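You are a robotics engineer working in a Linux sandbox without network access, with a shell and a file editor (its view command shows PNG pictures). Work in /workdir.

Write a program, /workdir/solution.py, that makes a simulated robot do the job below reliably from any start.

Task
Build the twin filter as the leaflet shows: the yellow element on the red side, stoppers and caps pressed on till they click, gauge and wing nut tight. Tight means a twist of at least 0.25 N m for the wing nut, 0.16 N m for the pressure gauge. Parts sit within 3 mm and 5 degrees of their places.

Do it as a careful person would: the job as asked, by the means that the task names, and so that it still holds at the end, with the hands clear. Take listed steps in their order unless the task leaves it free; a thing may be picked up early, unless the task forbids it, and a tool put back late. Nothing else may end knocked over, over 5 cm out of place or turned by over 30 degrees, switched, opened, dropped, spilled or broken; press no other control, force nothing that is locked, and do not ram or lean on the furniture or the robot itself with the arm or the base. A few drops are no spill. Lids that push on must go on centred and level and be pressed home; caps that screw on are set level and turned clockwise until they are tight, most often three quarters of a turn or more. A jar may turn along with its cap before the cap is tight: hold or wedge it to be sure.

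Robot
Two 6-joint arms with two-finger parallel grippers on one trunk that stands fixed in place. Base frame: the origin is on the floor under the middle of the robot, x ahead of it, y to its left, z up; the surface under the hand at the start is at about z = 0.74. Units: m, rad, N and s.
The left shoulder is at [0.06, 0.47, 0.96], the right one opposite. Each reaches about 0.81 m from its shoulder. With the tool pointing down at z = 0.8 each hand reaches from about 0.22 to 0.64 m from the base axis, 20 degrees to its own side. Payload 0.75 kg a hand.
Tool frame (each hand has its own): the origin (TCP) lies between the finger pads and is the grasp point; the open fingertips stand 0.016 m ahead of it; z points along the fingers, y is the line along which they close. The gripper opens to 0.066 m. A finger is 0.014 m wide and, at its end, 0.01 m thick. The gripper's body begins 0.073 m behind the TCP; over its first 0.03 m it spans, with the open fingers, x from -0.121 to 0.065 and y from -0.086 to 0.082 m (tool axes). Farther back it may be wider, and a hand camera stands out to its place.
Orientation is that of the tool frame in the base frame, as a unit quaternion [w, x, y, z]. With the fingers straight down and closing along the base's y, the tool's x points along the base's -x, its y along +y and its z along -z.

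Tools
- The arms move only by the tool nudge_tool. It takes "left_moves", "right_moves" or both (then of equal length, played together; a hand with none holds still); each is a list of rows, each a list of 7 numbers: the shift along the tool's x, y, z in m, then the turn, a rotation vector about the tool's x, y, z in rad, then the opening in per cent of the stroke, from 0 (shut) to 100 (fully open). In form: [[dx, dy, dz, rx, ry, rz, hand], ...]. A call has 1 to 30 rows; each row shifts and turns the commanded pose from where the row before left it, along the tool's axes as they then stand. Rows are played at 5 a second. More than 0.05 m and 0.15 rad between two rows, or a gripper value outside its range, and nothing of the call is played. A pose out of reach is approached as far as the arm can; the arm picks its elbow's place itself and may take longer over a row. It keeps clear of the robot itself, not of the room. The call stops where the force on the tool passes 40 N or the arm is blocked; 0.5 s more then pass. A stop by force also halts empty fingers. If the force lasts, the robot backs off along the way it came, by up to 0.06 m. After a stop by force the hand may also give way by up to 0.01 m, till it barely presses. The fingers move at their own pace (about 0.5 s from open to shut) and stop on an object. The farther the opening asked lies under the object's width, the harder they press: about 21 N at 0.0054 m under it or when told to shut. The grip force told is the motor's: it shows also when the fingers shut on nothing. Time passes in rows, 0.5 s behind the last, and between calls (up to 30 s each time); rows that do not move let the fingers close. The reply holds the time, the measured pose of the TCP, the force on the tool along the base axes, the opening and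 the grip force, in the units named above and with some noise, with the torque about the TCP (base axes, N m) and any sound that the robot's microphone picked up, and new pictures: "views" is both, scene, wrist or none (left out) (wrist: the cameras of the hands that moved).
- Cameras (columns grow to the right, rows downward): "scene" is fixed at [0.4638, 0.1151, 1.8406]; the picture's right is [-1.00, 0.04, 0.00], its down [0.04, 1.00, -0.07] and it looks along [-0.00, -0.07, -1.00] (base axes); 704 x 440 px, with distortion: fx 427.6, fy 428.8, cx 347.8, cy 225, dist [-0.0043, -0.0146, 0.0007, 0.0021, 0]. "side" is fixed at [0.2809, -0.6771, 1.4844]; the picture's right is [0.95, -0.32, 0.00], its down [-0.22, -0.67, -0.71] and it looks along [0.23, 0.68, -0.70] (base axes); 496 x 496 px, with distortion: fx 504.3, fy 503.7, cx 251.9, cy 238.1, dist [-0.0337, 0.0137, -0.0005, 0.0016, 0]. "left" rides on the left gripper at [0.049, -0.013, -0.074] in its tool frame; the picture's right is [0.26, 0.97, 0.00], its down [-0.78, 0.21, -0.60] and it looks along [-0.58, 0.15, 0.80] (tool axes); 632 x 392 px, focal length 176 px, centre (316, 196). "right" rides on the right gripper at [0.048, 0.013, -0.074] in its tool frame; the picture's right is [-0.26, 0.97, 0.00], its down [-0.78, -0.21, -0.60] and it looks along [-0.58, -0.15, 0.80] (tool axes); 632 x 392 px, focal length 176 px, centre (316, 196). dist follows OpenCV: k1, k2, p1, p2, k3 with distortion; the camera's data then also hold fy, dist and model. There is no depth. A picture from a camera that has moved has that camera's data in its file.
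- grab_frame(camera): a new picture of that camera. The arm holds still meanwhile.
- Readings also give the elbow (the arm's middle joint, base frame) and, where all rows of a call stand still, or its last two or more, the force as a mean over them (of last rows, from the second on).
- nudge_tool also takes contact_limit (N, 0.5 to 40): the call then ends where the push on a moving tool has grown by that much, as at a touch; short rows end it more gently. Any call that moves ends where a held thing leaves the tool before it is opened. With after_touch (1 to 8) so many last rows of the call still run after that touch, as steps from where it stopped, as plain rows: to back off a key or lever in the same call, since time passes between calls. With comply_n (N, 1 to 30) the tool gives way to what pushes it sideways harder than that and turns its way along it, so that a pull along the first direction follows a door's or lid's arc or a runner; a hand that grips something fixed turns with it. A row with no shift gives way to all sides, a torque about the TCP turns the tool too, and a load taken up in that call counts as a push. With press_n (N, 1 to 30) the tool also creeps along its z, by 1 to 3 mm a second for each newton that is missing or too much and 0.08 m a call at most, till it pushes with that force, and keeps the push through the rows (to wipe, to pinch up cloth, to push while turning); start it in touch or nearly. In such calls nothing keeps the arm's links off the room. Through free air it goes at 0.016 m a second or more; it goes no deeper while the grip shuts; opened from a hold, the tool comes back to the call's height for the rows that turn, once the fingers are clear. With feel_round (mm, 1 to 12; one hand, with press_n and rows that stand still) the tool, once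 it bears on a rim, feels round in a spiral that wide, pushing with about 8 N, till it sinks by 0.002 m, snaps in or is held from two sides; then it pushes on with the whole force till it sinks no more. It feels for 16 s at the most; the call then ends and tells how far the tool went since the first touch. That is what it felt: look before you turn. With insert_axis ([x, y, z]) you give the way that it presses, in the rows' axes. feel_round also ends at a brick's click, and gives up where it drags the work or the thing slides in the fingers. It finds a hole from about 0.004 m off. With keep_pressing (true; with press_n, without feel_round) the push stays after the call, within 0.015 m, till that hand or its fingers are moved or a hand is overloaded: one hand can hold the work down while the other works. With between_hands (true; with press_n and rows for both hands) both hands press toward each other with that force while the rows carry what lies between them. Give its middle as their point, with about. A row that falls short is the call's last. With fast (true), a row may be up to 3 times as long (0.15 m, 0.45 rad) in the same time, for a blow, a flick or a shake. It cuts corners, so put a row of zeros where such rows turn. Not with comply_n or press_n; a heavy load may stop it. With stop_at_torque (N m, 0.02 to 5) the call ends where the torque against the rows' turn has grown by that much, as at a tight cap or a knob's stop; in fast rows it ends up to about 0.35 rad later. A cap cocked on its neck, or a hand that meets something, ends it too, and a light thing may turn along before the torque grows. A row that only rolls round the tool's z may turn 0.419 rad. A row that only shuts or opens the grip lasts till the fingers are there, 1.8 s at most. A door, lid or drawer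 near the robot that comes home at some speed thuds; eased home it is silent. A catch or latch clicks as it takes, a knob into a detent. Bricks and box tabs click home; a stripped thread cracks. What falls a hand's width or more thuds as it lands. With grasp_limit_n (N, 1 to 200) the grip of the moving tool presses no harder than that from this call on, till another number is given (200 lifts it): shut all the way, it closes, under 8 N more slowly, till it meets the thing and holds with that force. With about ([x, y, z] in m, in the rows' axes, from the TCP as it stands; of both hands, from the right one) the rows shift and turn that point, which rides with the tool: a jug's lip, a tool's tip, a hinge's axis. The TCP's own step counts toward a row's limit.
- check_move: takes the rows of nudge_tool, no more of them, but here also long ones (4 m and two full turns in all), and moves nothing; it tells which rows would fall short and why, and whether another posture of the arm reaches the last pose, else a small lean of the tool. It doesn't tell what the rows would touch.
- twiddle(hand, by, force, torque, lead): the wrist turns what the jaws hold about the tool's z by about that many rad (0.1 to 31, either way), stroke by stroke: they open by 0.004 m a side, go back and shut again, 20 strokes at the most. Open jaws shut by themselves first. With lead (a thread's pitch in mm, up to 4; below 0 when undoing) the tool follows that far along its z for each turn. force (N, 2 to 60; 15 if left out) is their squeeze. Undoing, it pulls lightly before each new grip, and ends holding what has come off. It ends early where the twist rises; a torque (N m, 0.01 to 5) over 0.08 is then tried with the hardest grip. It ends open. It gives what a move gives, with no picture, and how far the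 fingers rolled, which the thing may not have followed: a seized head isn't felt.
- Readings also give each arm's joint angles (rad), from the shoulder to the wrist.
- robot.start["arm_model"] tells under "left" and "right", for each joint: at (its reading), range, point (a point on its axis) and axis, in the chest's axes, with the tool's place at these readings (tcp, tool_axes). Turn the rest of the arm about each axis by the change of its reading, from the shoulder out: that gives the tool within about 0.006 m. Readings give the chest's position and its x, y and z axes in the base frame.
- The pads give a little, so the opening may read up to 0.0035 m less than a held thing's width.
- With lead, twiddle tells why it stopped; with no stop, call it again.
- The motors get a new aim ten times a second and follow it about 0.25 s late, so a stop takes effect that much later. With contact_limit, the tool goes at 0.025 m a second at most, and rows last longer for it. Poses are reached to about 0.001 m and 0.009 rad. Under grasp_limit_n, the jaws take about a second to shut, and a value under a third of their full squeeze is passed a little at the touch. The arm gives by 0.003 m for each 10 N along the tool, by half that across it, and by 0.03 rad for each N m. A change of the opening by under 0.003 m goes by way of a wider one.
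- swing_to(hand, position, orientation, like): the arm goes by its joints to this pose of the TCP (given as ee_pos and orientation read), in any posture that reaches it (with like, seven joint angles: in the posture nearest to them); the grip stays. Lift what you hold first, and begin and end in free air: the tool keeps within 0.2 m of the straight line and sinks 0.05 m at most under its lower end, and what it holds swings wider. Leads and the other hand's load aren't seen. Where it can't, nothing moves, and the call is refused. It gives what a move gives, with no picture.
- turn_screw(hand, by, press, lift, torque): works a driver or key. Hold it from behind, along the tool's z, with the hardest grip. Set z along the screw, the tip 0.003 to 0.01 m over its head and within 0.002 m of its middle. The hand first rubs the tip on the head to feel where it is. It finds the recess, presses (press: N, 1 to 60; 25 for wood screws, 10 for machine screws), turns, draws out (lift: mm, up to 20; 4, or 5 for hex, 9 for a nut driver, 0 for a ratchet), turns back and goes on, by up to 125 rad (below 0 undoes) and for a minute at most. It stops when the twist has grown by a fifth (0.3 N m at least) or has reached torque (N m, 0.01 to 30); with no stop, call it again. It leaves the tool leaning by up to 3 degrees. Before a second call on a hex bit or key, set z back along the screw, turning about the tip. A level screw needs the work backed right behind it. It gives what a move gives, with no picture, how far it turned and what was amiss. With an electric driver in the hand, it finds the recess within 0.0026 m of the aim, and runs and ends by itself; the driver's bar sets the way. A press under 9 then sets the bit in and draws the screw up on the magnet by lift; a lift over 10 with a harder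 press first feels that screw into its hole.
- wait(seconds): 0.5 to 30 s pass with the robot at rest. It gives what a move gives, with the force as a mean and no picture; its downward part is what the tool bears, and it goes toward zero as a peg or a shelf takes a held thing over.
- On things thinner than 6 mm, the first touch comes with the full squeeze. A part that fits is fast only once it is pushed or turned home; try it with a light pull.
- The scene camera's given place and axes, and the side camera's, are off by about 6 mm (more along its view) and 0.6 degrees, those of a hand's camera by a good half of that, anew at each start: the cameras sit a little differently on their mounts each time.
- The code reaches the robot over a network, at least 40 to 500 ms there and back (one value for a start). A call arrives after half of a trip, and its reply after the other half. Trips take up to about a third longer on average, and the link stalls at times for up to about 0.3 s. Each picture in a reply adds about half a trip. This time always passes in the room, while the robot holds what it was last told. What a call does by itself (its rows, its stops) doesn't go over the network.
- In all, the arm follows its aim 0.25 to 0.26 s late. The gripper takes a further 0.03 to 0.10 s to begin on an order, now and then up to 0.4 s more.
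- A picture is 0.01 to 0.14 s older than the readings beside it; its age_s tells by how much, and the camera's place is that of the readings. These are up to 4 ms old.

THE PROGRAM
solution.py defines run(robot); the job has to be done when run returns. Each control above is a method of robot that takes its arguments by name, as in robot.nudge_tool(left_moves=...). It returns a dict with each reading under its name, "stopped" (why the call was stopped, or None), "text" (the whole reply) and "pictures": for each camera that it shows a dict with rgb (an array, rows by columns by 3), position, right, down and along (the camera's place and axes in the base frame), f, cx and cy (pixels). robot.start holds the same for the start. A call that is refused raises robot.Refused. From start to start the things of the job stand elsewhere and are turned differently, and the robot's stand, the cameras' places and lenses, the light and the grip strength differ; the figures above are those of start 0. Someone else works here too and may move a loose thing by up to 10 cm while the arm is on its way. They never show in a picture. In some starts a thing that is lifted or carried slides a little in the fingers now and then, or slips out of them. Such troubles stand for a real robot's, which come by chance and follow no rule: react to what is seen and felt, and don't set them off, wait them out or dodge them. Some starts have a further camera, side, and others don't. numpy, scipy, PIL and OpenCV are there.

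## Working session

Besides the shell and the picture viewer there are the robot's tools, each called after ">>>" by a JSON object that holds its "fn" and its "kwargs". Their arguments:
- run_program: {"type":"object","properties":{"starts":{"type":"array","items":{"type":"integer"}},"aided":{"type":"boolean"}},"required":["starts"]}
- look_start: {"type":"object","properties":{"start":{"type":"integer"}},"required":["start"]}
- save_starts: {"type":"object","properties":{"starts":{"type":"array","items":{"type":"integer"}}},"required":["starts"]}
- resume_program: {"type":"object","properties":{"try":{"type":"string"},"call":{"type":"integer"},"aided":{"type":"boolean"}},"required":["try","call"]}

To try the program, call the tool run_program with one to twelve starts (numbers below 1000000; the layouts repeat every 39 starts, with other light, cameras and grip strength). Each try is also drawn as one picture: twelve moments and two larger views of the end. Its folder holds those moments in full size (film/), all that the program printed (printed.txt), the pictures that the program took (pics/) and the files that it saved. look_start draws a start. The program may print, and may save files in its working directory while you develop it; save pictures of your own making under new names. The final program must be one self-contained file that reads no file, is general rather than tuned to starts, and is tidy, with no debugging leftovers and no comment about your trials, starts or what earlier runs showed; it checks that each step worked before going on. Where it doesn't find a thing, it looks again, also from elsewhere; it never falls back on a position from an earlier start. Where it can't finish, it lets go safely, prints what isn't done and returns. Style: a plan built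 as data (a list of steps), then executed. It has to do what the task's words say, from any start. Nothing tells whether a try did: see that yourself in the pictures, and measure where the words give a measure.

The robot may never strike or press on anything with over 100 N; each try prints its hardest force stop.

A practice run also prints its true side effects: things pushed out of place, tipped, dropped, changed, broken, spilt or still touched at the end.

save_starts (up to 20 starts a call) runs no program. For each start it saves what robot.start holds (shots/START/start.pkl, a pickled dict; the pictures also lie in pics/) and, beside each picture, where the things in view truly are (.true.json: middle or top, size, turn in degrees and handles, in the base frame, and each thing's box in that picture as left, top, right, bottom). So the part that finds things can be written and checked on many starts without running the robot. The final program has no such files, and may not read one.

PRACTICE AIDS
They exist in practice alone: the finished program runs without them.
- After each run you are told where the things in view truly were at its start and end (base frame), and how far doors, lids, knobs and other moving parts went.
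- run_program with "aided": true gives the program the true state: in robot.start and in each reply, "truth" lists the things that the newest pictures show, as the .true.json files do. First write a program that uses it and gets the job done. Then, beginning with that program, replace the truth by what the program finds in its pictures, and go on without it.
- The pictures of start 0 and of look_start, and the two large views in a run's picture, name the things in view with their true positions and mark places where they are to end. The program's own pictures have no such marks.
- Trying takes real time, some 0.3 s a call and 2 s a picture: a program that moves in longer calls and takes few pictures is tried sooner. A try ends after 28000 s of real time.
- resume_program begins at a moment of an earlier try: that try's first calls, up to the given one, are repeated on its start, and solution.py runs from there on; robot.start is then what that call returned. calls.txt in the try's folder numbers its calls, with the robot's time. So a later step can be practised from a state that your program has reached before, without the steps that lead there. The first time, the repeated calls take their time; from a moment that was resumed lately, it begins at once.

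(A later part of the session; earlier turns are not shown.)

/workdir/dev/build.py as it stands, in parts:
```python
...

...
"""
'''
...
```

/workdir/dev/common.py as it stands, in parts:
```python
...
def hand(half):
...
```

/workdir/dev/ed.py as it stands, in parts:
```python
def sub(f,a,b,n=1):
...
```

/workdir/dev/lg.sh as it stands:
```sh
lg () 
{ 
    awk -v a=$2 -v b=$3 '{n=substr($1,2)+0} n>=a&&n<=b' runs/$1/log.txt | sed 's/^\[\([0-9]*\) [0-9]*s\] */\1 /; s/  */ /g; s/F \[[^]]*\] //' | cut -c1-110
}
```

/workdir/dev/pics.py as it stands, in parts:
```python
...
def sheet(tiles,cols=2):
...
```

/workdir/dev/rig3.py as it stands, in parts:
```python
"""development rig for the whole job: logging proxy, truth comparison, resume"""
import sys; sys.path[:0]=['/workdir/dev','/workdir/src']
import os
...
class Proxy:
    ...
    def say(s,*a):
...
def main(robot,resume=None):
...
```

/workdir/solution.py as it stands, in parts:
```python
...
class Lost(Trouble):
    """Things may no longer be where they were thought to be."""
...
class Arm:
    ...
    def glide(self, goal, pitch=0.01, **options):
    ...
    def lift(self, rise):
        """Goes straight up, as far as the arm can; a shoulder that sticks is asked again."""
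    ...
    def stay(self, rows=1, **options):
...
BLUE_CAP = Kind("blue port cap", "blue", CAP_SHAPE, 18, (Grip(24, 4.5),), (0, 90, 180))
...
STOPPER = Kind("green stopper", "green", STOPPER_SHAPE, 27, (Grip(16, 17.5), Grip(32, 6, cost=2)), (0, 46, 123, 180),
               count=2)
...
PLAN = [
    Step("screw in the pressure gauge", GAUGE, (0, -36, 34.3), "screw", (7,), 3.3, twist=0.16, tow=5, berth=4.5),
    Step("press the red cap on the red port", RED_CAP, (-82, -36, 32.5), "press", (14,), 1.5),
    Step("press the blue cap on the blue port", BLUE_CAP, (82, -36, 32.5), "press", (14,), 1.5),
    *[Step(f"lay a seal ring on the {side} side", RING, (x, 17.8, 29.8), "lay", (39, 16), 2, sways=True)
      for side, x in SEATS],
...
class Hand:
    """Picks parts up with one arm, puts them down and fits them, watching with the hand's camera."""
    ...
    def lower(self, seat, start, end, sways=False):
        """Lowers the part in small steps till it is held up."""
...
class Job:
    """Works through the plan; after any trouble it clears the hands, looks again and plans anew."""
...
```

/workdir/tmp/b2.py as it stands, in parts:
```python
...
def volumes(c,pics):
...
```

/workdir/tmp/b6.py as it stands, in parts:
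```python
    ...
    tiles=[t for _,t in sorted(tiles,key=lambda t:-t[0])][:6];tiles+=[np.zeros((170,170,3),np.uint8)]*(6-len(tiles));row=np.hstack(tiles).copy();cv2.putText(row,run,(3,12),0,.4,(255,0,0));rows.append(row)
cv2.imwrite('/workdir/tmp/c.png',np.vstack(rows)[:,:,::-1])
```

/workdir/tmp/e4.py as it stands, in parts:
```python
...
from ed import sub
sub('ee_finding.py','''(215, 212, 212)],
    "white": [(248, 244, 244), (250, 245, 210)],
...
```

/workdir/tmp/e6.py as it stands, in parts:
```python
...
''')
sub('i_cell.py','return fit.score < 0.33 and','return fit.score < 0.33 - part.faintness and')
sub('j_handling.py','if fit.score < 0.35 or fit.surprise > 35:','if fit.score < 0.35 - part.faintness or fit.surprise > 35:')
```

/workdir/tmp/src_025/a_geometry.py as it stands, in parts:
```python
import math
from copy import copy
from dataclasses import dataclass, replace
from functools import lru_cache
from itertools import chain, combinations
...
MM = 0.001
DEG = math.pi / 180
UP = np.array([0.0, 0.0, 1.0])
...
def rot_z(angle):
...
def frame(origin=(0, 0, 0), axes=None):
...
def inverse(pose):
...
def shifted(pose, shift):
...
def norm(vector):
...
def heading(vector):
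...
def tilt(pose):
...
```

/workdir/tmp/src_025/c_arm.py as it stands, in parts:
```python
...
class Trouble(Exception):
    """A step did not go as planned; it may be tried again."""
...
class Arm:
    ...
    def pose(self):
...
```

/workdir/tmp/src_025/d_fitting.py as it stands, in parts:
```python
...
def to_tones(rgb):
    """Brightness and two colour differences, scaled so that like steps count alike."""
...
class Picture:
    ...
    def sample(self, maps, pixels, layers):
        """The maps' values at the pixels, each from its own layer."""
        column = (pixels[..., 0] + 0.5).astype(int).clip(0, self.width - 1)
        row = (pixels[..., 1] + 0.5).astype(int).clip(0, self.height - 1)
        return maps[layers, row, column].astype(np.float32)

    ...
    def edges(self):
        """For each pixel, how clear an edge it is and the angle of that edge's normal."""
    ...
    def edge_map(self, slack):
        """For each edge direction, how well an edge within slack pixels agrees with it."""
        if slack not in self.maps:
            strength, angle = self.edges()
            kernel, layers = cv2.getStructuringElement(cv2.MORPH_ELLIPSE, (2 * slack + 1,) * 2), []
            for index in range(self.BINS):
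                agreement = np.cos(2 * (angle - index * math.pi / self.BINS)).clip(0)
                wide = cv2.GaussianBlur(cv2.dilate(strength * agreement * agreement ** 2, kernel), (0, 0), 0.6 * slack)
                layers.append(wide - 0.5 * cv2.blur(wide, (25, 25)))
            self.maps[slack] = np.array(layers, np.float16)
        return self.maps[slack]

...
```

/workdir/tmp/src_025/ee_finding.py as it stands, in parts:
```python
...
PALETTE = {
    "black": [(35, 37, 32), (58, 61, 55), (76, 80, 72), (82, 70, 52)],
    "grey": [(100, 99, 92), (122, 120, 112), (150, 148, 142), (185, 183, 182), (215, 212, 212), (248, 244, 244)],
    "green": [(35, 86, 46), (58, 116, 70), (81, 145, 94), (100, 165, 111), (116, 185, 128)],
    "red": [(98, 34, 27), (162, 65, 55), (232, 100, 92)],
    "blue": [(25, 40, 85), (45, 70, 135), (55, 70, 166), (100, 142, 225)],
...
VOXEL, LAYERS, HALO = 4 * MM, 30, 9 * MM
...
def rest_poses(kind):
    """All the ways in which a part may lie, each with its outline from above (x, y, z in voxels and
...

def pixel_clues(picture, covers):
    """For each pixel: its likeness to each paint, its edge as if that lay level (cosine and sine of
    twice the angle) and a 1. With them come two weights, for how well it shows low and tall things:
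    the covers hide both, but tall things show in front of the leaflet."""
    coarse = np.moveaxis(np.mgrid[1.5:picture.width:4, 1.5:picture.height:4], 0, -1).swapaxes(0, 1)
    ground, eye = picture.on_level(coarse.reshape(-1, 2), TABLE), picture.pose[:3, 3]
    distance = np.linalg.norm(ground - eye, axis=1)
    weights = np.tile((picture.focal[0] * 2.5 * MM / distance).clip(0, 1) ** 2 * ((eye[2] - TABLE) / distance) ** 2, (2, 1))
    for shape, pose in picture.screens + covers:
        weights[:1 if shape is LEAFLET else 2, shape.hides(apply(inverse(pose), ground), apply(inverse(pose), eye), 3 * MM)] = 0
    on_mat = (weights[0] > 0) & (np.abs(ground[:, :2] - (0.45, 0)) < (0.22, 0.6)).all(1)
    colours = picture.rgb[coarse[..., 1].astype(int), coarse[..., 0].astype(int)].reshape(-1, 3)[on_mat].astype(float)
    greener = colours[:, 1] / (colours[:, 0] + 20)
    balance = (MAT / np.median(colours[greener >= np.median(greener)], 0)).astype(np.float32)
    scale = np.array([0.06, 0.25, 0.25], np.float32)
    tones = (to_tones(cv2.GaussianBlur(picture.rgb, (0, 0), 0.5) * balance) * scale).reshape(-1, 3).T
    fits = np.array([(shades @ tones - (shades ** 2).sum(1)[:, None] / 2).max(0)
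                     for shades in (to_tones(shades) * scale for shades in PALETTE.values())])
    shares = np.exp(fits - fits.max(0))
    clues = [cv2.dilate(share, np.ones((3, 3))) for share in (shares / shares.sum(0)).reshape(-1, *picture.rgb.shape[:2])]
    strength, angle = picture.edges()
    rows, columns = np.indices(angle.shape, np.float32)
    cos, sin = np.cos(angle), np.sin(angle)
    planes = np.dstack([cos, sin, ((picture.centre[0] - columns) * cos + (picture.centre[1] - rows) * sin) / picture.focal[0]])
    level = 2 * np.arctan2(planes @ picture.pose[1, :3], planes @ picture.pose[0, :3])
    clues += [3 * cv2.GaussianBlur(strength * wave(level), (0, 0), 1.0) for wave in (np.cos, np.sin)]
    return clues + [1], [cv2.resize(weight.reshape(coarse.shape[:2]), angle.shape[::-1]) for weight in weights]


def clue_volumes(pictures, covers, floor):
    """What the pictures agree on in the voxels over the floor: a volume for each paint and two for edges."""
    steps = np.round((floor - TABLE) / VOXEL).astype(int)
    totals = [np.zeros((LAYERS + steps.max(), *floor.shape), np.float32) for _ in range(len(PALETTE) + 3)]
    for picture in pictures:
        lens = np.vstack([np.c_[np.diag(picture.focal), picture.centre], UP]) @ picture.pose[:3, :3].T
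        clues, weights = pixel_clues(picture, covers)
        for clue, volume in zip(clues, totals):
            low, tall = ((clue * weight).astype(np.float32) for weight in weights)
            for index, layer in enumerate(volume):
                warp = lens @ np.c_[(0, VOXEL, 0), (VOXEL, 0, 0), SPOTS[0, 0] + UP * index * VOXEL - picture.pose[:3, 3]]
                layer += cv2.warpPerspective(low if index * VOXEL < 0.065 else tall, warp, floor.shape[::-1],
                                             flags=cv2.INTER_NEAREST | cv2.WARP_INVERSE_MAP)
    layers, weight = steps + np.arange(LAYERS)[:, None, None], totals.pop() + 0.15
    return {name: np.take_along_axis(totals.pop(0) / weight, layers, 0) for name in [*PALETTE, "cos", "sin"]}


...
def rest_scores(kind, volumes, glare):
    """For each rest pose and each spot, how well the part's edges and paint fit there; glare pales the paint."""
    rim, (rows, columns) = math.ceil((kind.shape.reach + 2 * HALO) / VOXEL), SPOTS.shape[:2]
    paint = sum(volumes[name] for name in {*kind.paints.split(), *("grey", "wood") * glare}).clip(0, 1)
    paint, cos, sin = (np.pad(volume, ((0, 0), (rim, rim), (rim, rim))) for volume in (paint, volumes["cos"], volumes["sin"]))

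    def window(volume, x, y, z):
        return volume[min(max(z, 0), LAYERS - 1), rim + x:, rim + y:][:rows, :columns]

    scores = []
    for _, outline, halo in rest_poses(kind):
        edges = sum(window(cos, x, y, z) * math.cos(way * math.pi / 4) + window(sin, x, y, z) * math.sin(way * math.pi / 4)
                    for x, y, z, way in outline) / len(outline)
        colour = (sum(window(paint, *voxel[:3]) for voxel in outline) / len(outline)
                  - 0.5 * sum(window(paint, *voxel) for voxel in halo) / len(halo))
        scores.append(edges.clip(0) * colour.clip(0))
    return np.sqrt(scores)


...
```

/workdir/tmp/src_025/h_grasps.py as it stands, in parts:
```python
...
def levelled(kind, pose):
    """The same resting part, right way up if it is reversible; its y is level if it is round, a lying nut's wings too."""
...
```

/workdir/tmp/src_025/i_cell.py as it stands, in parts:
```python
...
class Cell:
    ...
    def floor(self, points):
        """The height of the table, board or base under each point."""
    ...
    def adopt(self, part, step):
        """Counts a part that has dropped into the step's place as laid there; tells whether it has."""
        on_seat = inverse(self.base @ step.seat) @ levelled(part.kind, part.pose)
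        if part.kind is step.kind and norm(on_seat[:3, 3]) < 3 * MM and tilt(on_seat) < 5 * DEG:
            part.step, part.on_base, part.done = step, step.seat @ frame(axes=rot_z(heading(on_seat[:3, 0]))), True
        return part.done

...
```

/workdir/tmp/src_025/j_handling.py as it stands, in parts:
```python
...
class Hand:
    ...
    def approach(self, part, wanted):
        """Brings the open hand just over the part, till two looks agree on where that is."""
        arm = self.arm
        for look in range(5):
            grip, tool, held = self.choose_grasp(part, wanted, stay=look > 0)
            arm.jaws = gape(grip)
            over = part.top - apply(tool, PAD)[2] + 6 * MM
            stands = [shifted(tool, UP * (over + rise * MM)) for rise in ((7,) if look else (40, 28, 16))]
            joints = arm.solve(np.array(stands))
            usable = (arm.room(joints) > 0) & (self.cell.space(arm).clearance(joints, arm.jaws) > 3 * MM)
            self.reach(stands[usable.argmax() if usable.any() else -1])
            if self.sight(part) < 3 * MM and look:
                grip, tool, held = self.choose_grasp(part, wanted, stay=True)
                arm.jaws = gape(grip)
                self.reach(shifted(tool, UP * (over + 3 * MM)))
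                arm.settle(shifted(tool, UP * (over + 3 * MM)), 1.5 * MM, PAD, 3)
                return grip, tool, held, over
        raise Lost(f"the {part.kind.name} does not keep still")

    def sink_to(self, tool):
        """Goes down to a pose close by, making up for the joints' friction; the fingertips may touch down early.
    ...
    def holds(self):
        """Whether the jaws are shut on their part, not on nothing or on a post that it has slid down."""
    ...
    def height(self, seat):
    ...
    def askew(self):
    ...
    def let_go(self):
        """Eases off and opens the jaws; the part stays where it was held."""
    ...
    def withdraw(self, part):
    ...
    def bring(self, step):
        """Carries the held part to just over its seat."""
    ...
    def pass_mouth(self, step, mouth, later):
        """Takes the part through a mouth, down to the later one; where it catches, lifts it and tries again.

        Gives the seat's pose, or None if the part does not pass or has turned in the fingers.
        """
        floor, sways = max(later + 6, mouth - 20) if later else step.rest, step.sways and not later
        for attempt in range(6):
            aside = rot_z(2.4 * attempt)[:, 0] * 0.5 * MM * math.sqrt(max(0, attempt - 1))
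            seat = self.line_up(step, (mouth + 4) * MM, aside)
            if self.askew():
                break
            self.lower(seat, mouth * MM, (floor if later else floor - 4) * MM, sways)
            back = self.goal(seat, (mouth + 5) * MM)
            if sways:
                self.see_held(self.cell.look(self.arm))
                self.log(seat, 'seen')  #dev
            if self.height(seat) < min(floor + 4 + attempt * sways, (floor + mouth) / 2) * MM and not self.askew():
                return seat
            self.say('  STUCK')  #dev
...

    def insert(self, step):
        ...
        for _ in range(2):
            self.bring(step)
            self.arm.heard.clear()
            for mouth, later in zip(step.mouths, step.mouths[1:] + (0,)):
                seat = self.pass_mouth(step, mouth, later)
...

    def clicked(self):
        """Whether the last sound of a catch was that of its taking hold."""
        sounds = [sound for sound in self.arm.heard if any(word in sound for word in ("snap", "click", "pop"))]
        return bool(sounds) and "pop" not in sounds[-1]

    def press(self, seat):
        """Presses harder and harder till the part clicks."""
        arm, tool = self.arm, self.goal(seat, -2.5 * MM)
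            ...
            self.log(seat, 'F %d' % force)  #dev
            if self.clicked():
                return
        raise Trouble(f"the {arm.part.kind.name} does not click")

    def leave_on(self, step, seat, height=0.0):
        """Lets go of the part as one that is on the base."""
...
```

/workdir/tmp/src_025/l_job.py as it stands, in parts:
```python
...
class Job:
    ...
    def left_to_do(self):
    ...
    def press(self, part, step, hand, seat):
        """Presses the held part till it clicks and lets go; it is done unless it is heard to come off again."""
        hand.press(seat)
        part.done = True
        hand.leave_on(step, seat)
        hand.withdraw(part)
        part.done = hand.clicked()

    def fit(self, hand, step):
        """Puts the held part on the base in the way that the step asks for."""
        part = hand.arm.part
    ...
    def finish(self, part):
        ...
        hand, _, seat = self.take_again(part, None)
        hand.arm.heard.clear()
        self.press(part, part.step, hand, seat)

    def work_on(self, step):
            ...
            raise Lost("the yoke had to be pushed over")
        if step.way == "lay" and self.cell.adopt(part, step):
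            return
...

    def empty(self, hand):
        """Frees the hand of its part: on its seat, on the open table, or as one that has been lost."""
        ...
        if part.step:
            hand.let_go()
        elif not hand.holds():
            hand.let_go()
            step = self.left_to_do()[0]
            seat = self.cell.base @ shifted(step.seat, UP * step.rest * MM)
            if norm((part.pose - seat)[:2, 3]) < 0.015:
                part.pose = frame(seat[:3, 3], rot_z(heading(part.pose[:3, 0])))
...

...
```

```bash
cd /workdir; cat > dev/sheet.py <<'E'
"""python dev/sheet.py run [zoom] n... : pictures of a run without logs"""
import sys,glob,cv2,numpy as np
run=sys.argv[1];zoom='zoom' in sys.argv;T=[]
for n in sys.argv[2:]:
    if n=='zoom': continue
    f=glob.glob(f'/workdir/runs/{run}/pics/{int(n):03d}_*.png')[0];im=cv2.imread(f)
    im=cv2.resize(im[70:290,180:460] if zoom and 'scene' not in f else im,(448,352) if zoom else (474,294),interpolation=cv2.INTER_CUBIC)
    cv2.putText(im,n,(5,18),0,.6,(0,255,255),2);T.append(im)
while len(T)%4: T.append(T[0]*0)
cv2.imwrite('/workdir/tmp/c.png',np.vstack([np.hstack(T[i:i+4]) for i in range(0,len(T),4)]))
E
python dev/sheet.py 025_start207 zoom 837 844 846 848 854 858 892 914 975 986 1007 1020 1044 1071 1083 1090; ls runs/025_start207/pics | grep png | sed 's/.png//' | sort -n | awk -F_ '$1>=1090 && $1<=1250{printf "%s%s ",$1,substr($2,1,1)}'
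```

```text
1090l 1092l 1094l 1096l 1098l 1127s 1129l 1131l 1133l 1136r 1138r 1140r 1142s 1145l 1147l 1149l 1153r 1155r 1157r 1160s 1162l 1164l 1171l 1174l 1176l 1178l 1180l 1194l 1197s 1198s 1201l 1203l 1205l 1209r 1211r 1213r 1216s 1218l 1220l 1222l 1226r 1228r 1230r 1233s 1234s 1237l 1239l 1241l 1245r 1247r 1249r 
```

View /workdir/tmp/c.png

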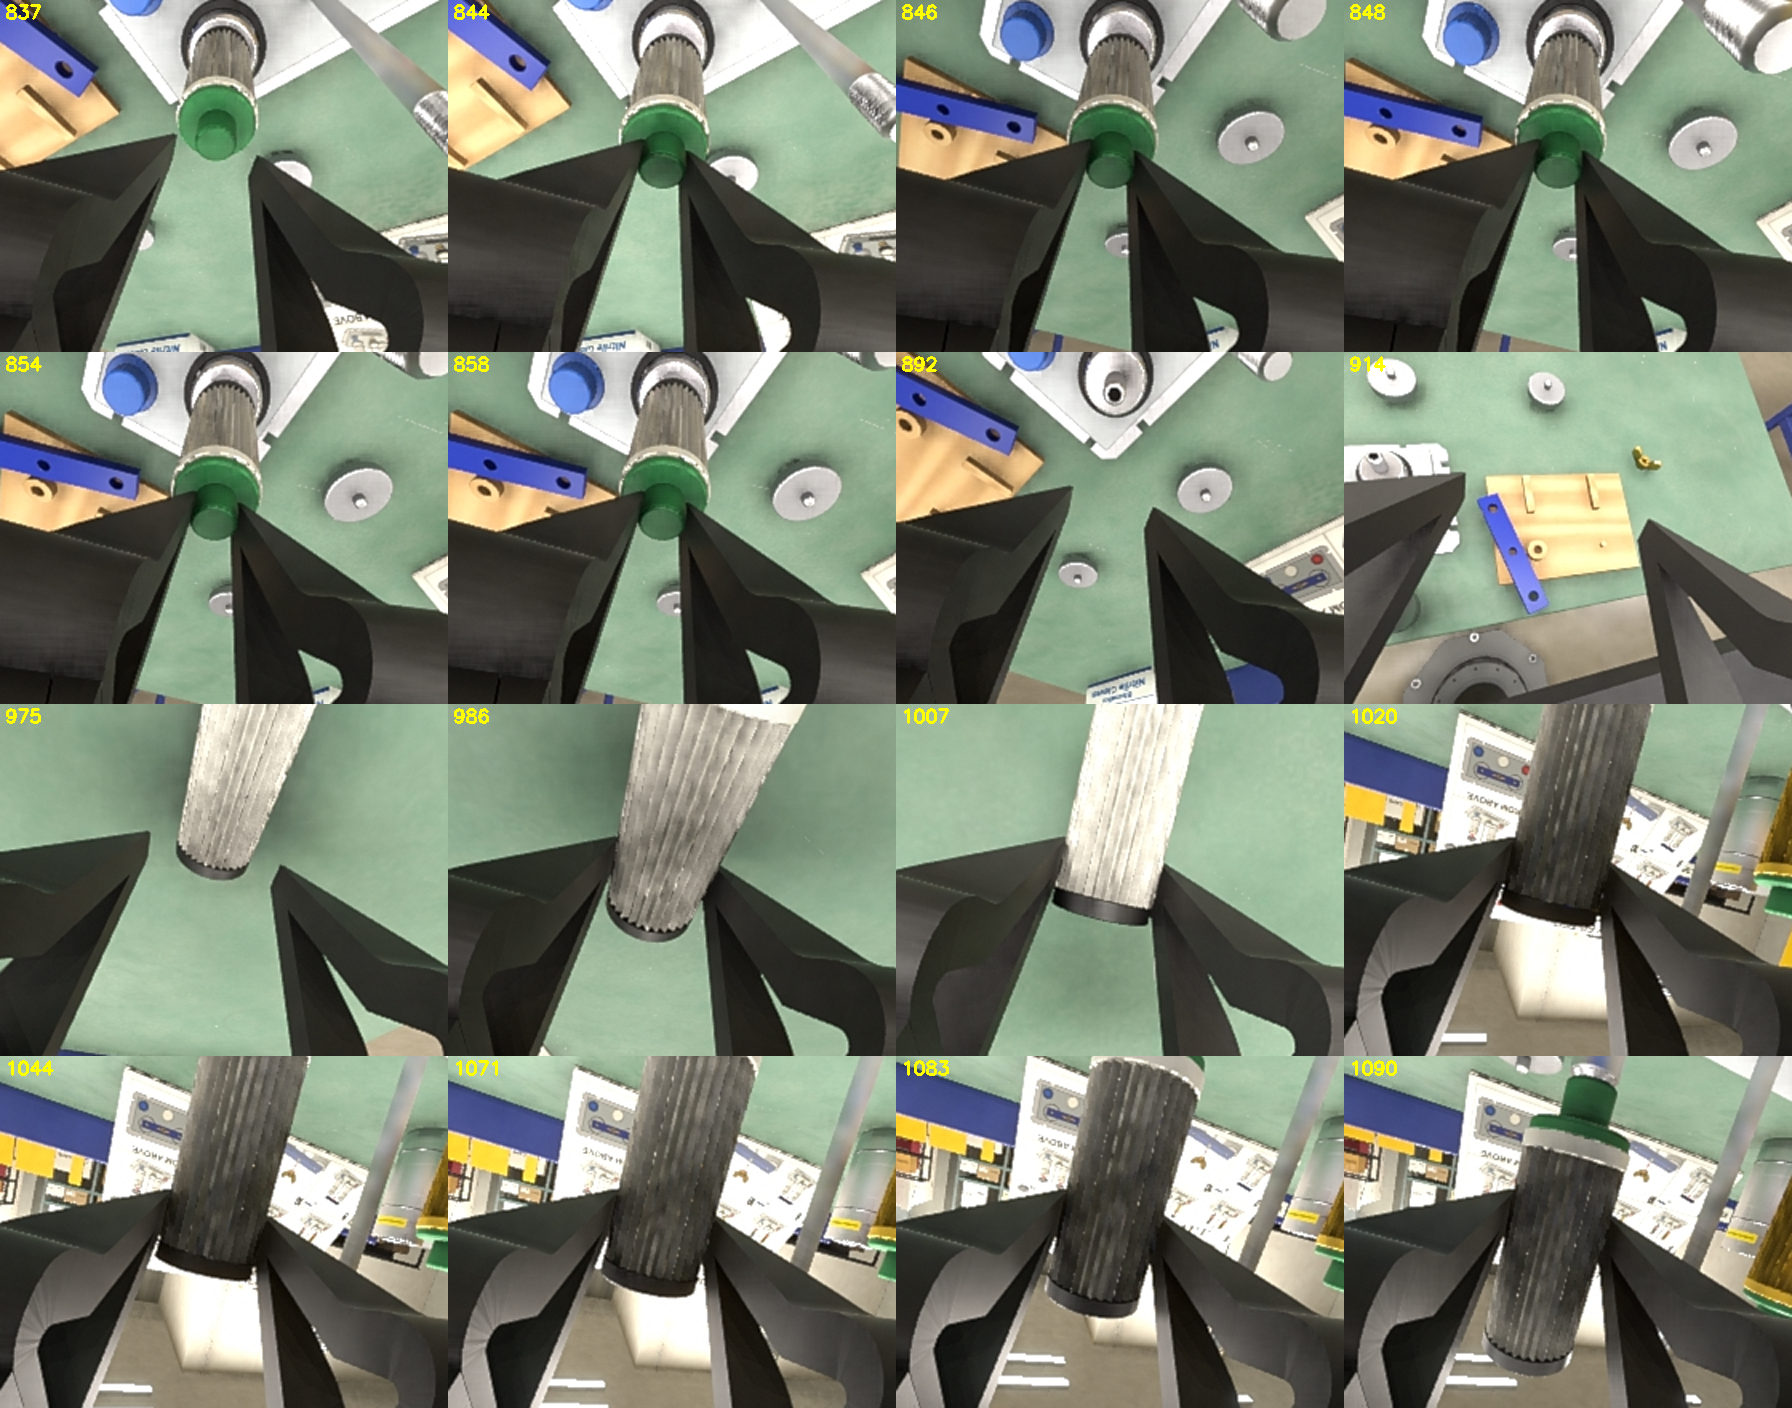

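```bash
cd /workdir; cat tmp/b5.py | head -40; sed -n 1,59p src/d_fitting.py; grep -h -o "heard[^']*" runs/02[12]_*/log.txt | sed 's/[0-9.]\+/N/g' | sort | uniq -c | sort -rn | head; grep -h " F [0-9]* \[" runs/02[12]_*/log.txt | awk '{print $4}' | sort -n | uniq -c
```

```text
"""whole first stock taking on the cached sets"""
import sys; sys.path[:0]=['/workdir/tmp']
from b2 import *
for run in (RUNS[int(sys.argv[1])::2] if sys.argv[1] in '01' else sys.argv[1:]):
    c,pics,true=load(run);t=time.process_time();c.sort_out(pics);O=c.robot.out
    bad=[o[:4] for o in O if not any(norm(p-o[2])<5 for p in true.get(o[0],[]))]
    print(run,'%.0fs'%(time.process_time()-t),[k.name for k in c.missing()],sorted((o[1],o[0].split()[-1]) for o in O)[:2],'NEW' if bad else '',*bad,flush=True)
from c_arm import *  #dev


# ---------------------------------------------------------------- pictures and edge fitting

def to_tones(rgb):
    """Brightness and two colour differences, scaled so that like steps count alike."""
    red, green, blue = np.moveaxis(np.sqrt(np.asarray(rgb, np.float32) + 12) * 16, -1, 0)
    return np.stack([(red + green + blue) / 3, (red - green) * 0.8, (red + green - 2 * blue) * 0.4], -1)


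class Picture:
    """One camera picture, made a plain pinhole view, with its edge maps.

    screens are the bodies (shape and pose) that may hide what is looked for.
    """

    BINS = 8

    def __init__(self, data):
        self.rgb = np.ascontiguousarray(data["rgb"])
        self.focal = np.array([data["f"], data.get("fy", data["f"])], float)
        self.centre = np.array([data["cx"], data["cy"]], float) - 0.5
        if "dist" in data:
            matrix = np.array([[self.focal[0], 0, self.centre[0]], [0, self.focal[1], self.centre[1]], [0, 0, 1]])
            self.rgb = cv2.undistort(self.rgb, matrix, np.array(data["dist"], float))
        axes = np.array([data["right"], data["down"], data["along"]], float).T
        self.pose = frame(data["position"], Rotation.from_matrix(axes).as_matrix())
        self.height, self.width = self.rgb.shape[:2]
        self.tones = cv2.GaussianBlur(to_tones(self.rgb), (0, 0), 0.6)
        self.maps, self.screens = {}, []

    def among(self, bodies, shape, pose):
        """The same picture, screened also by those of the bodies that may hide some of this one."""
        view, eye = copy(self), self.pose[:3, 3]
        way, view.screens = apply(pose, shape.middle) - eye, list(self.screens)
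        for other, other_pose in bodies:
            towards = apply(other_pose, other.middle) - eye
            sines = np.clip([shape.reach / norm(way), other.reach / norm(towards)], 0, 1)
            itself = other is shape and norm(way - towards) < 0.6 * shape.reach
            if not itself and math.acos(min(1.0, unit(way) @ unit(towards))) < np.arcsin(sines).sum():
                view.screens.append((other, other_pose))
        return view

    def pixels(self, local):
        """Pixels of points given in the camera's own frame."""
        return local[..., :2] / local[..., 2:].clip(5 * MM) * self.focal + self.centre

    def project(self, points):
        return self.pixels(apply(inverse(self.pose), points))

    def rays(self, pixels):
        flat = (np.asarray(pixels, float) - self.centre) / self.focal
        return np.concatenate([flat, np.ones(flat.shape[:-1] + (1,))], -1) @ self.pose[:3, :3].T

    def on_level(self, pixels, z):
        rays = self.rays(pixels)
        return self.pose[:3, 3] + rays * (z - self.pose[2, 3]) / rays[..., 2:].clip(None, -1e-3)

     90 heard: snap
      2 heard: pop
     90 3
      6 6
      2 9
      1 12
```

```bash
cd /workdir/dev; python - <<'E'
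from ed import sub
# memory
sub('d_fitting.py','''        return maps[layers, row, column].astype(np.float32)''','''        return maps[layers, row, column] / np.float32(self.LEVELS)''')
sub('d_fitting.py','''    BINS = 8
''','''    BINS, LEVELS = 8, 120
''')
sub('d_fitting.py','''                layers.append(wide - 0.5 * cv2.blur(wide, (25, 25)))
            self.maps[slack] = np.array(layers, np.float16)''','''                layers.append(np.round((wide - 0.5 * cv2.blur(wide, (25, 25))) * self.LEVELS).astype(np.int8))
            self.maps[slack] = np.array(layers)''')
sub('ee_finding.py','''def pixel_clues(picture, covers):''','''def paint_shares(rgb):
    """For each paint, how like it each pixel of a balanced picture is."""
    scale = np.array([0.06, 0.25, 0.25], np.float32)
    tones = (to_tones(rgb) * scale).reshape(-1, 3).T
    shares = np.empty((len(PALETTE), tones.shape[1]), np.float32)
    for share, colours in zip(shares, PALETTE.values()):
        share[:] = reduce(np.maximum, (shade @ tones - shade @ shade / 2 for shade in to_tones(colours) * scale))
    shares -= shares.max(0)
    shares /= np.exp(shares, out=shares).sum(0)
    return shares.reshape(-1, *rgb.shape[:2])


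def level_edges(picture):
    """Each pixel's edge as if it lay level: its strength times the cosine and the sine of twice its angle."""
    (strength, angle), centre, axes = picture.edges(), picture.centre.astype(np.float32), picture.pose.astype(np.float32)
    rows, columns = np.indices(angle.shape, np.float32)
    cos, sin = np.cos(angle), np.sin(angle)
    planes = np.dstack([cos, sin, ((centre[0] - columns) * cos + (centre[1] - rows) * sin) / float(picture.focal[0])])
    level = 2 * np.arctan2(planes @ axes[1, :3], planes @ axes[0, :3])
    return [3 * cv2.GaussianBlur(strength * wave(level), (0, 0), 1.0) for wave in (np.cos, np.sin)]


def pixel_clues(picture, covers):''')
s=open('../src/ee_finding.py').read()
a=s.index('''    scale = np.array([0.06, 0.25, 0.25], np.float32)
    tones = (to_tones(cv2.GaussianBlur''');b=s.index('def clue_volumes')
s=s[:a]+'''    paints = paint_shares(cv2.GaussianBlur(picture.rgb, (0, 0), 0.5) * balance)
    clues = chain((cv2.dilate(paint, np.ones((3, 3))) for paint in paints), level_edges(picture), [1])
    return clues, [cv2.resize(weight.reshape(coarse.shape[:2]), (picture.width, picture.height)) for weight in weights]


'''+s[b:]
open('../src/ee_finding.py','w').write(s)
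sub('ee_finding.py','''    """For each pixel: its likeness to each paint, its edge as if that lay level (cosine and sine of
    twice the angle) and a 1. With them come two weights, for how well it shows low and tall things:
    the covers hide both, but tall things show in front of the leaflet."""''','''    """For each pixel: its likeness to each paint, its level edge and a 1. With them come two weights, for
    how well it shows low and tall things: the covers hide both, but tall things show in front of the leaflet."""''')
sub('ee_finding.py','''np.zeros((LAYERS + steps.max(), *floor.shape), np.float32)''','''np.zeros((LAYERS + steps.max(), *floor.shape), np.float16)''')
sub('ee_finding.py','''    layers, weight = steps + np.arange(LAYERS)[:, None, None], totals.pop() + 0.15
    return {name: np.take_along_axis(totals.pop(0) / weight, layers, 0) for name in [*PALETTE, "cos", "sin"]}''','''    weight = totals.pop() + 0.15
    for volume in totals:
        volume /= weight
        for step in np.unique(steps)[1:]:
            volume[:LAYERS, steps == step] = volume[step:step + LAYERS, steps == step]
    return dict(zip([*PALETTE, "cos", "sin"], totals))''')
sub('ee_finding.py','''    paint, cos, sin = (np.pad(volume, ((0, 0), (rim, rim), (rim, rim))) for volume in (paint, volumes["cos"], volumes["sin"]))
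''','''    paint, cos, sin = (np.pad(volume[:layers], ((0, 0), (rim, rim), (rim, rim))).astype(np.float32)
                       for volume in (paint, volumes["cos"], volumes["sin"]))
''')
sub('ee_finding.py','''    paint = sum(volumes[name] for name''','''    layers = min(LAYERS, 1 + max(outline[:, 2].max() for _, outline, _ in rest_poses(kind)))
    paint = sum(volumes[name] for name''')
sub('ee_finding.py','''volume[min(max(z, 0), LAYERS - 1), rim + x''','''volume[min(max(z, 0), layers - 1), rim + x''')
sub('ee_finding.py','''    scores = []
    for _, outline, halo in rest_poses(kind):''','''    scores = np.empty((len(rest_poses(kind)), rows, columns), np.float32)
    for score, (_, outline, halo) in zip(scores, rest_poses(kind)):''')
sub('ee_finding.py','''        scores.append(edges.clip(0) * colour.clip(0))
    return np.sqrt(scores)''','''        score[:] = np.sqrt(edges.clip(0) * colour.clip(0))
    return scores''')
sub('a_geometry.py','from functools import lru_cache','from functools import lru_cache, reduce')
E
cd ..; python tmp/m1.py
```

```text
start {'VmHWM': 11, 'RssAnon': 3, 'RssFile': 7}
imports {'VmHWM': 89, 'RssAnon': 41, 'RssFile': 47}
loaded {'VmHWM': 134, 'RssAnon': 72, 'RssFile': 52}
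{'': 229, 'clue_volumes': 214, 'pixel_clues': 214, 'rest_scores': 229, 'fit_resting': 229} {'VmHWM': 286, 'RssAnon': 193, 'RssFile': 57} 49.9838342666626
after {'VmHWM': 286, 'RssAnon': 193, 'RssFile': 57}
```

```bash
cd /workdir/dev; python - <<'E'
from ed import sub
sub('j_handling.py','''        arm = self.arm
        self.sink_to(tool)
        miss = inverse(arm.pose) @ tool''','''        arm = self.arm
        arm.heard.clear()
        self.sink_to(tool)
        miss = inverse(arm.pose) @ tool''')
sub('j_handling.py','''            self.bring(step)
            self.arm.heard.clear()
''','''            self.bring(step)
''')
sub('j_handling.py','''            if self.height(seat) < min(floor + 4 + attempt * sways, (floor + mouth) / 2) * MM and not self.askew():
                return seat''','''            low = self.height(seat) < min(floor + 4 + attempt * sways, (floor + mouth) / 2) * MM
            if (low and not self.askew()) or self.clicked():
                return seat''')
sub('j_handling.py','''    def clicked(self):
        """Whether the last sound of a catch was that of its taking hold."""
        sounds = [sound for sound in self.arm.heard if any(word in sound for word in ("snap", "click", "pop"))]
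        return bool(sounds) and "pop" not in sounds[-1]

    def press(self, seat):
        """Presses harder and harder till the part clicks."""''','''    def last_catch(self):
        """The last sound of a catch since the part was taken: of its taking hold or its coming off."""
        return next(reversed(re.findall("snap|click|pop", " ".join(self.arm.heard))), None)

    def clicked(self):
        return self.last_catch() in ("snap", "click")

    def press(self, seat):
        """Presses harder and harder till the part clicks; tells whether it did."""''')
sub('j_handling.py','''            if self.clicked():
                return
        raise Trouble(f"the {arm.part.kind.name} does not click")''','''            if self.clicked():
                break
        return self.clicked()''')
sub('a_geometry.py','import math\n','import math\nimport re\n')
sub('l_job.py','''        """Presses the held part till it clicks and lets go; it is done unless it is heard to come off again."""
        hand.press(seat)
        part.done = True
        hand.leave_on(step, seat)
        hand.withdraw(part)
        part.done = hand.clicked()''','''        """Presses the held part till it clicks and lets go; it is done unless it is heard to come off again.

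        A part that was found in its place and takes the full push in silence has clicked home before.
        """
        if not hand.press(seat) and not (part.step and hand.height(seat) < 2.5 * MM and not hand.last_catch()):
            raise Trouble(f"the {part.kind.name} does not click")
        hand.leave_on(step, seat)
        hand.withdraw(part)
        part.done = hand.last_catch() != "pop"''')
sub('l_job.py','''        hand.arm.heard.clear()
''','')
sub('l_job.py','''        if step.way == "lay" and self.cell.adopt(part, step):''','''        if step.way != "screw" and self.cell.adopt(part, step):''')
sub('l_job.py','''            hand.let_go()
        elif not hand.holds():
            hand.let_go()
            step = self.left_to_do()[0]
            seat = self.cell.base @ shifted(step.seat, UP * step.rest * MM)
            if norm''','''            return hand.let_go()
        step = self.left_to_do()[0]
        seat = self.cell.base @ shifted(step.seat, UP * step.rest * MM)
        if step.way == "press" and hand.clicked():
            hand.leave_on(step, seat)
        elif not hand.holds():
            hand.let_go()
            if norm''')
sub('i_cell.py','''        """Counts a part that has dropped into the step's place as laid there; tells whether it has."""
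        on_seat = inverse(self.base @ step.seat) @ levelled(part.kind, part.pose)
        if part.kind is step.kind and norm(on_seat[:3, 3]) < 3 * MM and tilt(on_seat) < 5 * DEG:
            part.step, part.on_base, part.done = step, step.seat @ frame(axes=rot_z(heading(on_seat[:3, 0]))), True
        return part.done''','''        """Counts a part that has dropped into the step's place as put there; tells whether it has."""
        on_seat, laid = inverse(self.base @ step.seat) @ levelled(part.kind, part.pose), step.way == "lay"
        if part.kind is step.kind and norm(on_seat[:3, 3]) < (3 if laid else 5) * MM and tilt(on_seat) < (5 if laid else 8) * DEG:
            part.step, part.on_base, part.done = step, step.seat @ frame(axes=rot_z(heading(on_seat[:3, 0]))), laid
        return part.step is step''')
E
cd ..; sed -n '/def empty/,/def stand_back/p' src/l_job.py; source dev/lg.sh; grep -n "MOVE press" runs/022_start56/log.txt | cut -c1-120;  lg 021_start87 313 328
```

```text
    def empty(self, hand):
        """Frees the hand of its part: on its seat, on the open table, or as one that has been lost."""
        arm, part = hand.arm, hand.arm.part
        arm.stay(2)
        if part.step:
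            return hand.let_go()
        step = self.left_to_do()[0]
        seat = self.cell.base @ shifted(step.seat, UP * step.rest * MM)
        if step.way == "press" and hand.clicked():
            hand.leave_on(step, seat)
        elif not hand.holds():
            hand.let_go()
            if norm((part.pose - seat)[:2, 3]) < 0.015:
                part.pose = frame(seat[:3, 3], rot_z(heading(part.pose[:3, 0])))
            else:
                self.cell.parts.remove(part)
        else:
            arm.lift(0.04)
            for slant in part.kind.rests:
                places = [entry for entry, _ in zip(self.planner.free_places(part, slant, [arm]), range(40))]
                costs = [hand.placings(place)[1].min() + crowding for place, crowding in places]
                if np.isfinite(costs).any():
                    return hand.put_down(places[np.argmin(costs)][0], watch=False)
            raise Trouble(f"there is no place for the {part.kind.name}")

    def stand_back(self):
198:[268 604s] MOVE press the red cap on the red port | right red port cap cost 2.1  cpu 55
240:[309 680s] MOVE press the blue cap on the blue port | right blue port cap cost 4.1  cpu 61
501:[586 1229s] MOVE press a stopper into the yellow element | left green stopper cost 0.5  cpu 103
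528:[612 1278s] MOVE press a stopper into the white element | left green stopper cost 0.9  cpu 107
313 TEXT ['heard: pop']
315 DONE press the red cap on the red port None
318 next right 24 cost -2.6 lean 0
322 base 0.60 187 [-1.6 1. -0.2 0.1 -0.3 -0.1]
322 part 0.67 [ 0.1 -0.2 2. 0. 0. 0. ] h 2.0
323 at grasp -2 [-1.6 -3.4 -0.1 -0.1 0.2 -0. ] 
325 gripped 22.8 force 20.4
326 TEXT ['heard: snap']
326 F 3 [ 1.8 -1.2 1.5] tilt 0.2 op 22.8 
```

```bash
cd /workdir; cat > dev/stub_press.py <<'E'
import sys; sys.path[:0]=['/workdir/dev','/workdir/src']
import rig3
from rig3 import *
def run(robot):
    n=585 if robot.start['t']>1000 else 267
    seen=[];press,lower=Hand.press,Hand.lower
    def slip(arm):
        arm.jaws=arm.opening+.006;arm.stay(3);arm.robot.say('SLIP on purpose');arm.jaws=0.
    def new_press(hand,seat):
        r=press(hand,seat)
        if not seen:
            seen.append(1);hand.arm.heard[:]=hand.arm.heard*(n==585);slip(hand.arm);hand.arm.lift(.02);hand.arm.stay(4);raise Lost('slipped after the click')
        return r
    def new_lower(hand,*a,**k):
        if len(seen)==1 and hand.arm.part.kind in (STOPPER,BLUE_CAP):
            seen.append(2);hand.arm.glide(shifted(hand.arm.pose,-UP*.007),free=False);slip(hand.arm);hand.arm.lift(.02);hand.arm.stay(4);raise Lost('slipped before the click')
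        lower(hand,*a,**k)
    Hand.press,Hand.lower=new_press,new_lower
    left=Job.left_to_do
    Job.left_to_do=lambda job:[s for s in left(job) if PLAN.index(s)<(9 if n==585 else 3)]
    rig3.main(robot,('022_start56',n))
E
cp dev/stub_press.py solution.py
```

```text
(no output)
```

>>> {"fn": "resume_program", "kwargs": {"try": "022_start56", "call": 585, "aided": true}}

```text
start 56: the program ran to its end; ended at 1823 s after 247 calls; force stops 0; side effects: none; picture: runs/026_start56/film.png
truly, at the start (base frame, m): filter base middle [0.37, 0.05, 0.832], turned -90.0 degrees; seal ring middle [0.474, 0.434, 0.742], turned 64.0 degrees; yellow filter element middle [0.451, 0.213, 0.777], turned 51.0 degrees; polished tube middle [0.507, -0.012, 0.797], turned 88.0 degrees; tube lid middle [0.468, -0.175, 0.755], turned 34.0 degrees; seal ring middle [0.244, -0.024, 0.742], turned -48.0 degrees; white filter element middle [0.27, 0.443, 0.777], turned 130.0 degrees; polished tube middle [0.544, 0.228, 0.797], turned -76.0 degrees; tube lid middle [0.432, -0.377, 0.755], turned -112.0 degrees; blue yoke middle [0.465, -0.1, 0.746], turned -1.0 degrees; green stopper middle [0.397, 0.426, 0.753], turned -13.0 degrees; red port cap middle [0.57, -0.176, 0.749], turned 7.0 degrees; green stopper middle [0.392, 0.316, 0.753], turned 61.0 degrees; blue port cap middle [0.724, -0.18, 0.749], turned 139.0 degrees; wing nut middle [0.559, -0.287, 0.753], turned -178.0 degrees; pressure gauge middle [0.248, -0.333, 0.757], turned 133.0 degrees
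truly, at the end (base frame, m): filter base middle [0.362, 0.045, 0.832], turned -91.0 degrees; seal ring middle [0.381, 0.103, 0.772], turned 45.0 degrees; yellow filter element middle [0.381, 0.103, 0.824], turned 40.0 degrees; polished tube middle [0.509, -0.009, 0.797], turned 90.0 degrees; tube lid middle [0.468, -0.175, 0.755], turned 34.0 degrees; seal ring middle [0.225, -0.609, 0.742], turned -86.0 degrees; white filter element middle [0.379, -0.013, 0.824], turned 171.0 degrees; polished tube middle [0.544, 0.228, 0.797], turned -76.0 degrees; tube lid middle [0.432, -0.377, 0.755], turned -112.0 degrees; blue yoke middle [0.602, -0.478, 0.746], turned 47.0 degrees; green stopper middle [0.379, -0.013, 0.865], turned -149.0 degrees; red port cap middle [0.327, 0.128, 0.782], turned -24.0 degrees; green stopper middle [0.381, 0.103, 0.865], turned 30.0 degrees; blue port cap middle [0.325, -0.036, 0.782], turned 107.0 degrees; wing nut middle [0.559, -0.287, 0.753], turned -178.0 degrees; pressure gauge middle [0.326, 0.046, 0.792], turned -40.0 degrees
Trying again: slipped after the click.
Trying again: slipped before the click.
The twin filter is built.
```

```bash
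cd /workdir; source dev/lg.sh; lg 026_start56 585 900 | grep -v '^[0-9]* to \|^[0-9]* held\|^[0-9]* base\|^[0-9]* hover\|^[0-9]* grasp\|^[0-9]* onto' | head -90; grep "MOVE\|TROUBLE" runs/022_start56/log.txt | cut -c1-110 | head -14
```

```text
586 scene base 0.72 [-4.3 0.6 -0.1 0. -0. -2.2]
589 TEXT ["left hand out of reach, approached as far as the arm can: row 4 (row 4: the arm would meet the robo
602 weak seal ring 0.33 396/304 fitted true-est [ 2. 116. -0.] tilt 0 WRONG
602 weak white filter element 0.31 302/200 fitted true-est [138. -52. -66.] tilt 90 WRONG
602 found white filter element 1.12 [512. -65. 758.] tilt 90 true-est [ 1. 1. -1.] tilt 90
602 STOCK missing []
602 MOVE set the white element on the blue side | right blue yoke cost 3.0 ('to', array([ 596., -476.])) cpu 2
604 SHORT [-2.5 13.5 11.6 0.8 -1.2 0.8] True
606 sight 0.81 208 sur 1 False [ 0.3 0.7 0.2 0.9 -0.2 0. ]
608 sight 0.78 208 sur 1 False [-0.2 0.4 0. 0.7 -0.1 0.1]
612 at grasp 0 [ 1.3 -0.1 0.2 0.1 -0.1 -0.1] 
614 gripped 25.8 force 30.3
629 DONE set the white element on the blue side true [ 49.3 139.1 -66.5] tilt 90 ([0.362, 0.045], -91.0)
632 MOVE set the white element on the blue side | right white filter element cost 5.4 cpu 30
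634 sight 0.66 172 sur 2 False [ 0.9 0.5 -0.8 0. 0.3 -0.3]
636 sight 0.67 171 sur 0 False [ 0.1 0.5 0. -0. -0. 0.1]
643 at grasp 5 [ 1.2 1.5 2.9 0.4 -0.3 0.1] 
646 gripped 32.2 force 30.0
667 inspect 0.75 147 False [ 0.1 0. 0.1 0.7 -0.7 0. ]
667 DONE set the white element on the blue side true [-0.3 0.2 0.5] tilt 0 ([0.362, 0.045], -91.0)
671 MOVE press a stopper into the yellow element | left green stopper cost 0.5 cpu 35
673 sight 0.62 159 sur 1 False [ 0.6 1.2 0.2 0.2 -0.1 -0. ]
673 rival 0.62 153 merits 4.0 3.9 tilt 178
675 sight 0.65 152 sur 1 False [-0.4 0. -0.6 -0.2 -0.5 0. ]
675 rival 0.59 146 merits 4.3 3.3 tilt 178
678 at grasp 0 [ 0.3 0.1 -1. 0.1 0.1 -0.1] 
680 gripped 14.8 force 30.5
690 TEXT ['heard: snap']
692 F 3 [1. 0.8 0.8] tilt 0.3 op 14.8 
693 SLIP on purpose
695 TROUBLE slipped after the click
701 scene base 0.73 [-0.2 -0.8 -0.2 0. -0. 0. ]
717 weak seal ring 0.37 418/304 fitted true-est [ 2. 116. -0.] tilt 0 WRONG
717 STOCK missing []
717 next left 16 cost -2.8 lean 0
721 part 0.64 [-0.4 -0.3 0.7 0. 0.1 0. ] h 0.7
723 at grasp 0 [-0.5 0.3 -0.7 0.1 0.1 0.4] 
725 gripped 14.4 force 29.4
726 F 3 [0.4 0.6 0.1] tilt 0.2 op 14.4 
727 F 6 [0.1 0.3 0.5] tilt 0.2 op 14.4 
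728 F 9 [0.4 0.7 0.5] tilt 0.3 op 14.4 
729 F 12 [ 0.3 -0.2 -0.1] tilt 0.3 op 14.4 
730 F 15 [ 0.3 -0.2 -0.1] tilt 0.3 op 14.4 
731 F 18 [ 0.6 0.1 -0.1] tilt 0.4 op 14.4 
732 F 21 [ 0.4 0.4 -0. ] tilt 0.3 op 14.4 
735 DONE press a stopper into the yellow element true [-0.3 0.2 0.5] tilt 0 ([0.362, 0.045], -91.0)
738 MOVE press a stopper into the white element | left green stopper cost 0.9 cpu 47
740 sight 0.65 152 sur 1 False [-0.7 0.8 0.6 0.6 0. -0. ]
740 rival 0.68 145 merits 4.3 4.6 tilt 178
742 sight 0.71 145 sur 1 False [-0.2 -0.3 0.2 -0.2 -0.4 0. ]
742 rival 0.67 138 merits 4.9 4.2 tilt 179
746 at grasp 0 [-0.9 -0.7 -0.8 0.1 0.1 -0. ] 
748 gripped 14.5 force 29.8
767 SLIP on purpose
769 TROUBLE slipped before the click
783 scene base 0.73 [-0.4 -0.2 -0.1 0. -0. 0.1]
800 weak seal ring 0.36 271/304 fitted true-est [ 2. 116. -0.] tilt 0 WRONG
800 STOCK missing []
800 MOVE press a stopper into the white element | left green stopper cost 0.8 cpu 60
802 sight 0.66 160 sur 0 False [-1.3 0.4 -0.1 0.1 0. -0. ]
802 rival 0.62 153 merits 4.5 3.9 tilt 178
804 sight 0.65 150 sur 0 False [ 0.1 0. 0.1 -0. -0.1 -0. ]
804 rival 0.53 149 merits 4.3 2.8 tilt 178
807 at grasp 0 [ 0.1 0.9 1.1 -0. -0.2 0.1] 
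809 gripped 14.3 force 30.4
826 TEXT ['heard: snap']
827 F 3 [1.9 0.9 0.5] tilt 0.5 op 14.1 
830 DONE press a stopper into the white element true [-0.3 0.2 0.5] tilt 0 ([0.362, 0.045], -91.0)
832 END cpu 65 rss 257
[56 192s] MOVE screw in the pressure gauge | right pressure gauge cost 3.7  cpu 43
[268 604s] MOVE press the red cap on the red port | right red port cap cost 2.1  cpu 55
[309 680s] MOVE press the blue cap on the blue port | right blue port cap cost 4.1  cpu 61
[366 780s] MOVE lay a seal ring on the red side | left seal ring cost 1.2  cpu 69
[416 886s] MOVE lay a seal ring on the blue side | right seal ring cost 1.4  cpu 76
[438 930s] TROUBLE the right arm was stopped: stopped in row 3 (right hand): the held thing left the tool; the
[461 993s] MOVE lay a seal ring on the blue side | right seal ring cost 1.0  cpu 83
[513 1095s] MOVE set the yellow element on the red side | left yellow filter element cost 0.5  cpu 92
[550 1159s] MOVE set the white element on the blue side | left white filter element cost 1.1  cpu 97
[586 1229s] MOVE press a stopper into the yellow element | left green stopper cost 0.5  cpu 103
[612 1278s] MOVE press a stopper into the white element | left green stopper cost 0.9  cpu 107
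[652 1354s] MOVE set a tube on the red side | left polished tube cost 0.5  cpu 115
[698 1436s] MOVE set a tube on the blue side | right polished tube cost 1.1  cpu 123
[749 1525s] MOVE put a lid on the red side | right tube lid cost 1.5  cpu 131
```

```bash
cd /workdir; R=$(ls tmp/st | sed 's/.pkl//'); A=$(echo "$R" | awk 'NR%5==0'); B=$(echo "$R" | awk 'NR%5==2'); (timeout 280 python tmp/b5.py $A 021_start72 > tmp/r0.txt 2>&1 &  timeout 280 python tmp/b5.py $B 021_start102 > tmp/r1.txt 2>&1; wait); cut -c1-150 tmp/r0.txt tmp/r1.txt; python dev/names.py | tail -2; python dev/build.py
```

```text
Traceback (most recent call last):
  File "/workdir/tmp/b5.py", line 5, in <module>
    c,pics,true=load(run);t=time.process_time();c.sort_out(pics);O=c.robot.out
                ~~~~^^^^^
  File "/workdir/tmp/b2.py", line 6, in load
    D=pickle.load(open(f'/workdir/tmp/st/{run}.pkl','rb'));R=R or Rec(D['start'],[],None);job=Job(R);c=R.cell=job.cell
                  ~~~~^^^^^^^^^^^^^^^^^^^^^^^^^^^^^^^^^^^
FileNotFoundError: [Errno 2] No such file or directory: '/workdir/tmp/st/018_start42.cand.pkl'
018_start107 50s [] [('0.82', 'nut'), ('0.91', 'tube')] 
Traceback (most recent call last):
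  File "/workdir/tmp/b5.py", line 5, in <module>
    c,pics,true=load(run);t=time.process_time();c.sort_out(pics);O=c.robot.out
                ~~~~^^^^^
  File "/workdir/tmp/b2.py", line 6, in load
    D=pickle.load(open(f'/workdir/tmp/st/{run}.pkl','rb'));R=R or Rec(D['start'],[],None);job=Job(R);c=R.cell=job.cell
                  ~~~~^^^^^^^^^^^^^^^^^^^^^^^^^^^^^^^^^^^
FileNotFoundError: [Errno 2] No such file or directory: '/workdir/tmp/st/018_start43.cand.pkl'
unused []
2718 lines, longest 130
```

```bash
cd /workdir; R=$(ls tmp/st | grep -v cand | sed 's/.pkl//'); A=$(echo "$R" | awk 'NR%7==0'); B=$(echo "$R" | awk 'NR%7==3'); (timeout 250 python tmp/b5.py 021_start72 $A > tmp/r0.txt 2>&1 &  timeout 250 python tmp/b5.py 021_start102 $B > tmp/r1.txt 2>&1; wait); cut -c1-150 tmp/r0.txt tmp/r1.txt
```

```text
021_start72 57s [] [('0.84', 'nut'), ('0.85', 'tube')] 
018_start50 54s [] [('0.83', 'tube'), ('0.84', 'tube')] 
019_start20 58s [] [('0.78', 'nut'), ('0.80', 'tube')] 
021_start102 52s [] [('0.73', 'tube'), ('0.75', 'tube')] 
021_start102 57s [] [('0.73', 'tube'), ('0.75', 'tube')] 
018_start42 59s [] [('0.76', 'nut'), ('0.78', 'tube')] 
018_start78 53s [] [('0.81', 'tube'), ('0.82', 'nut')] 
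```

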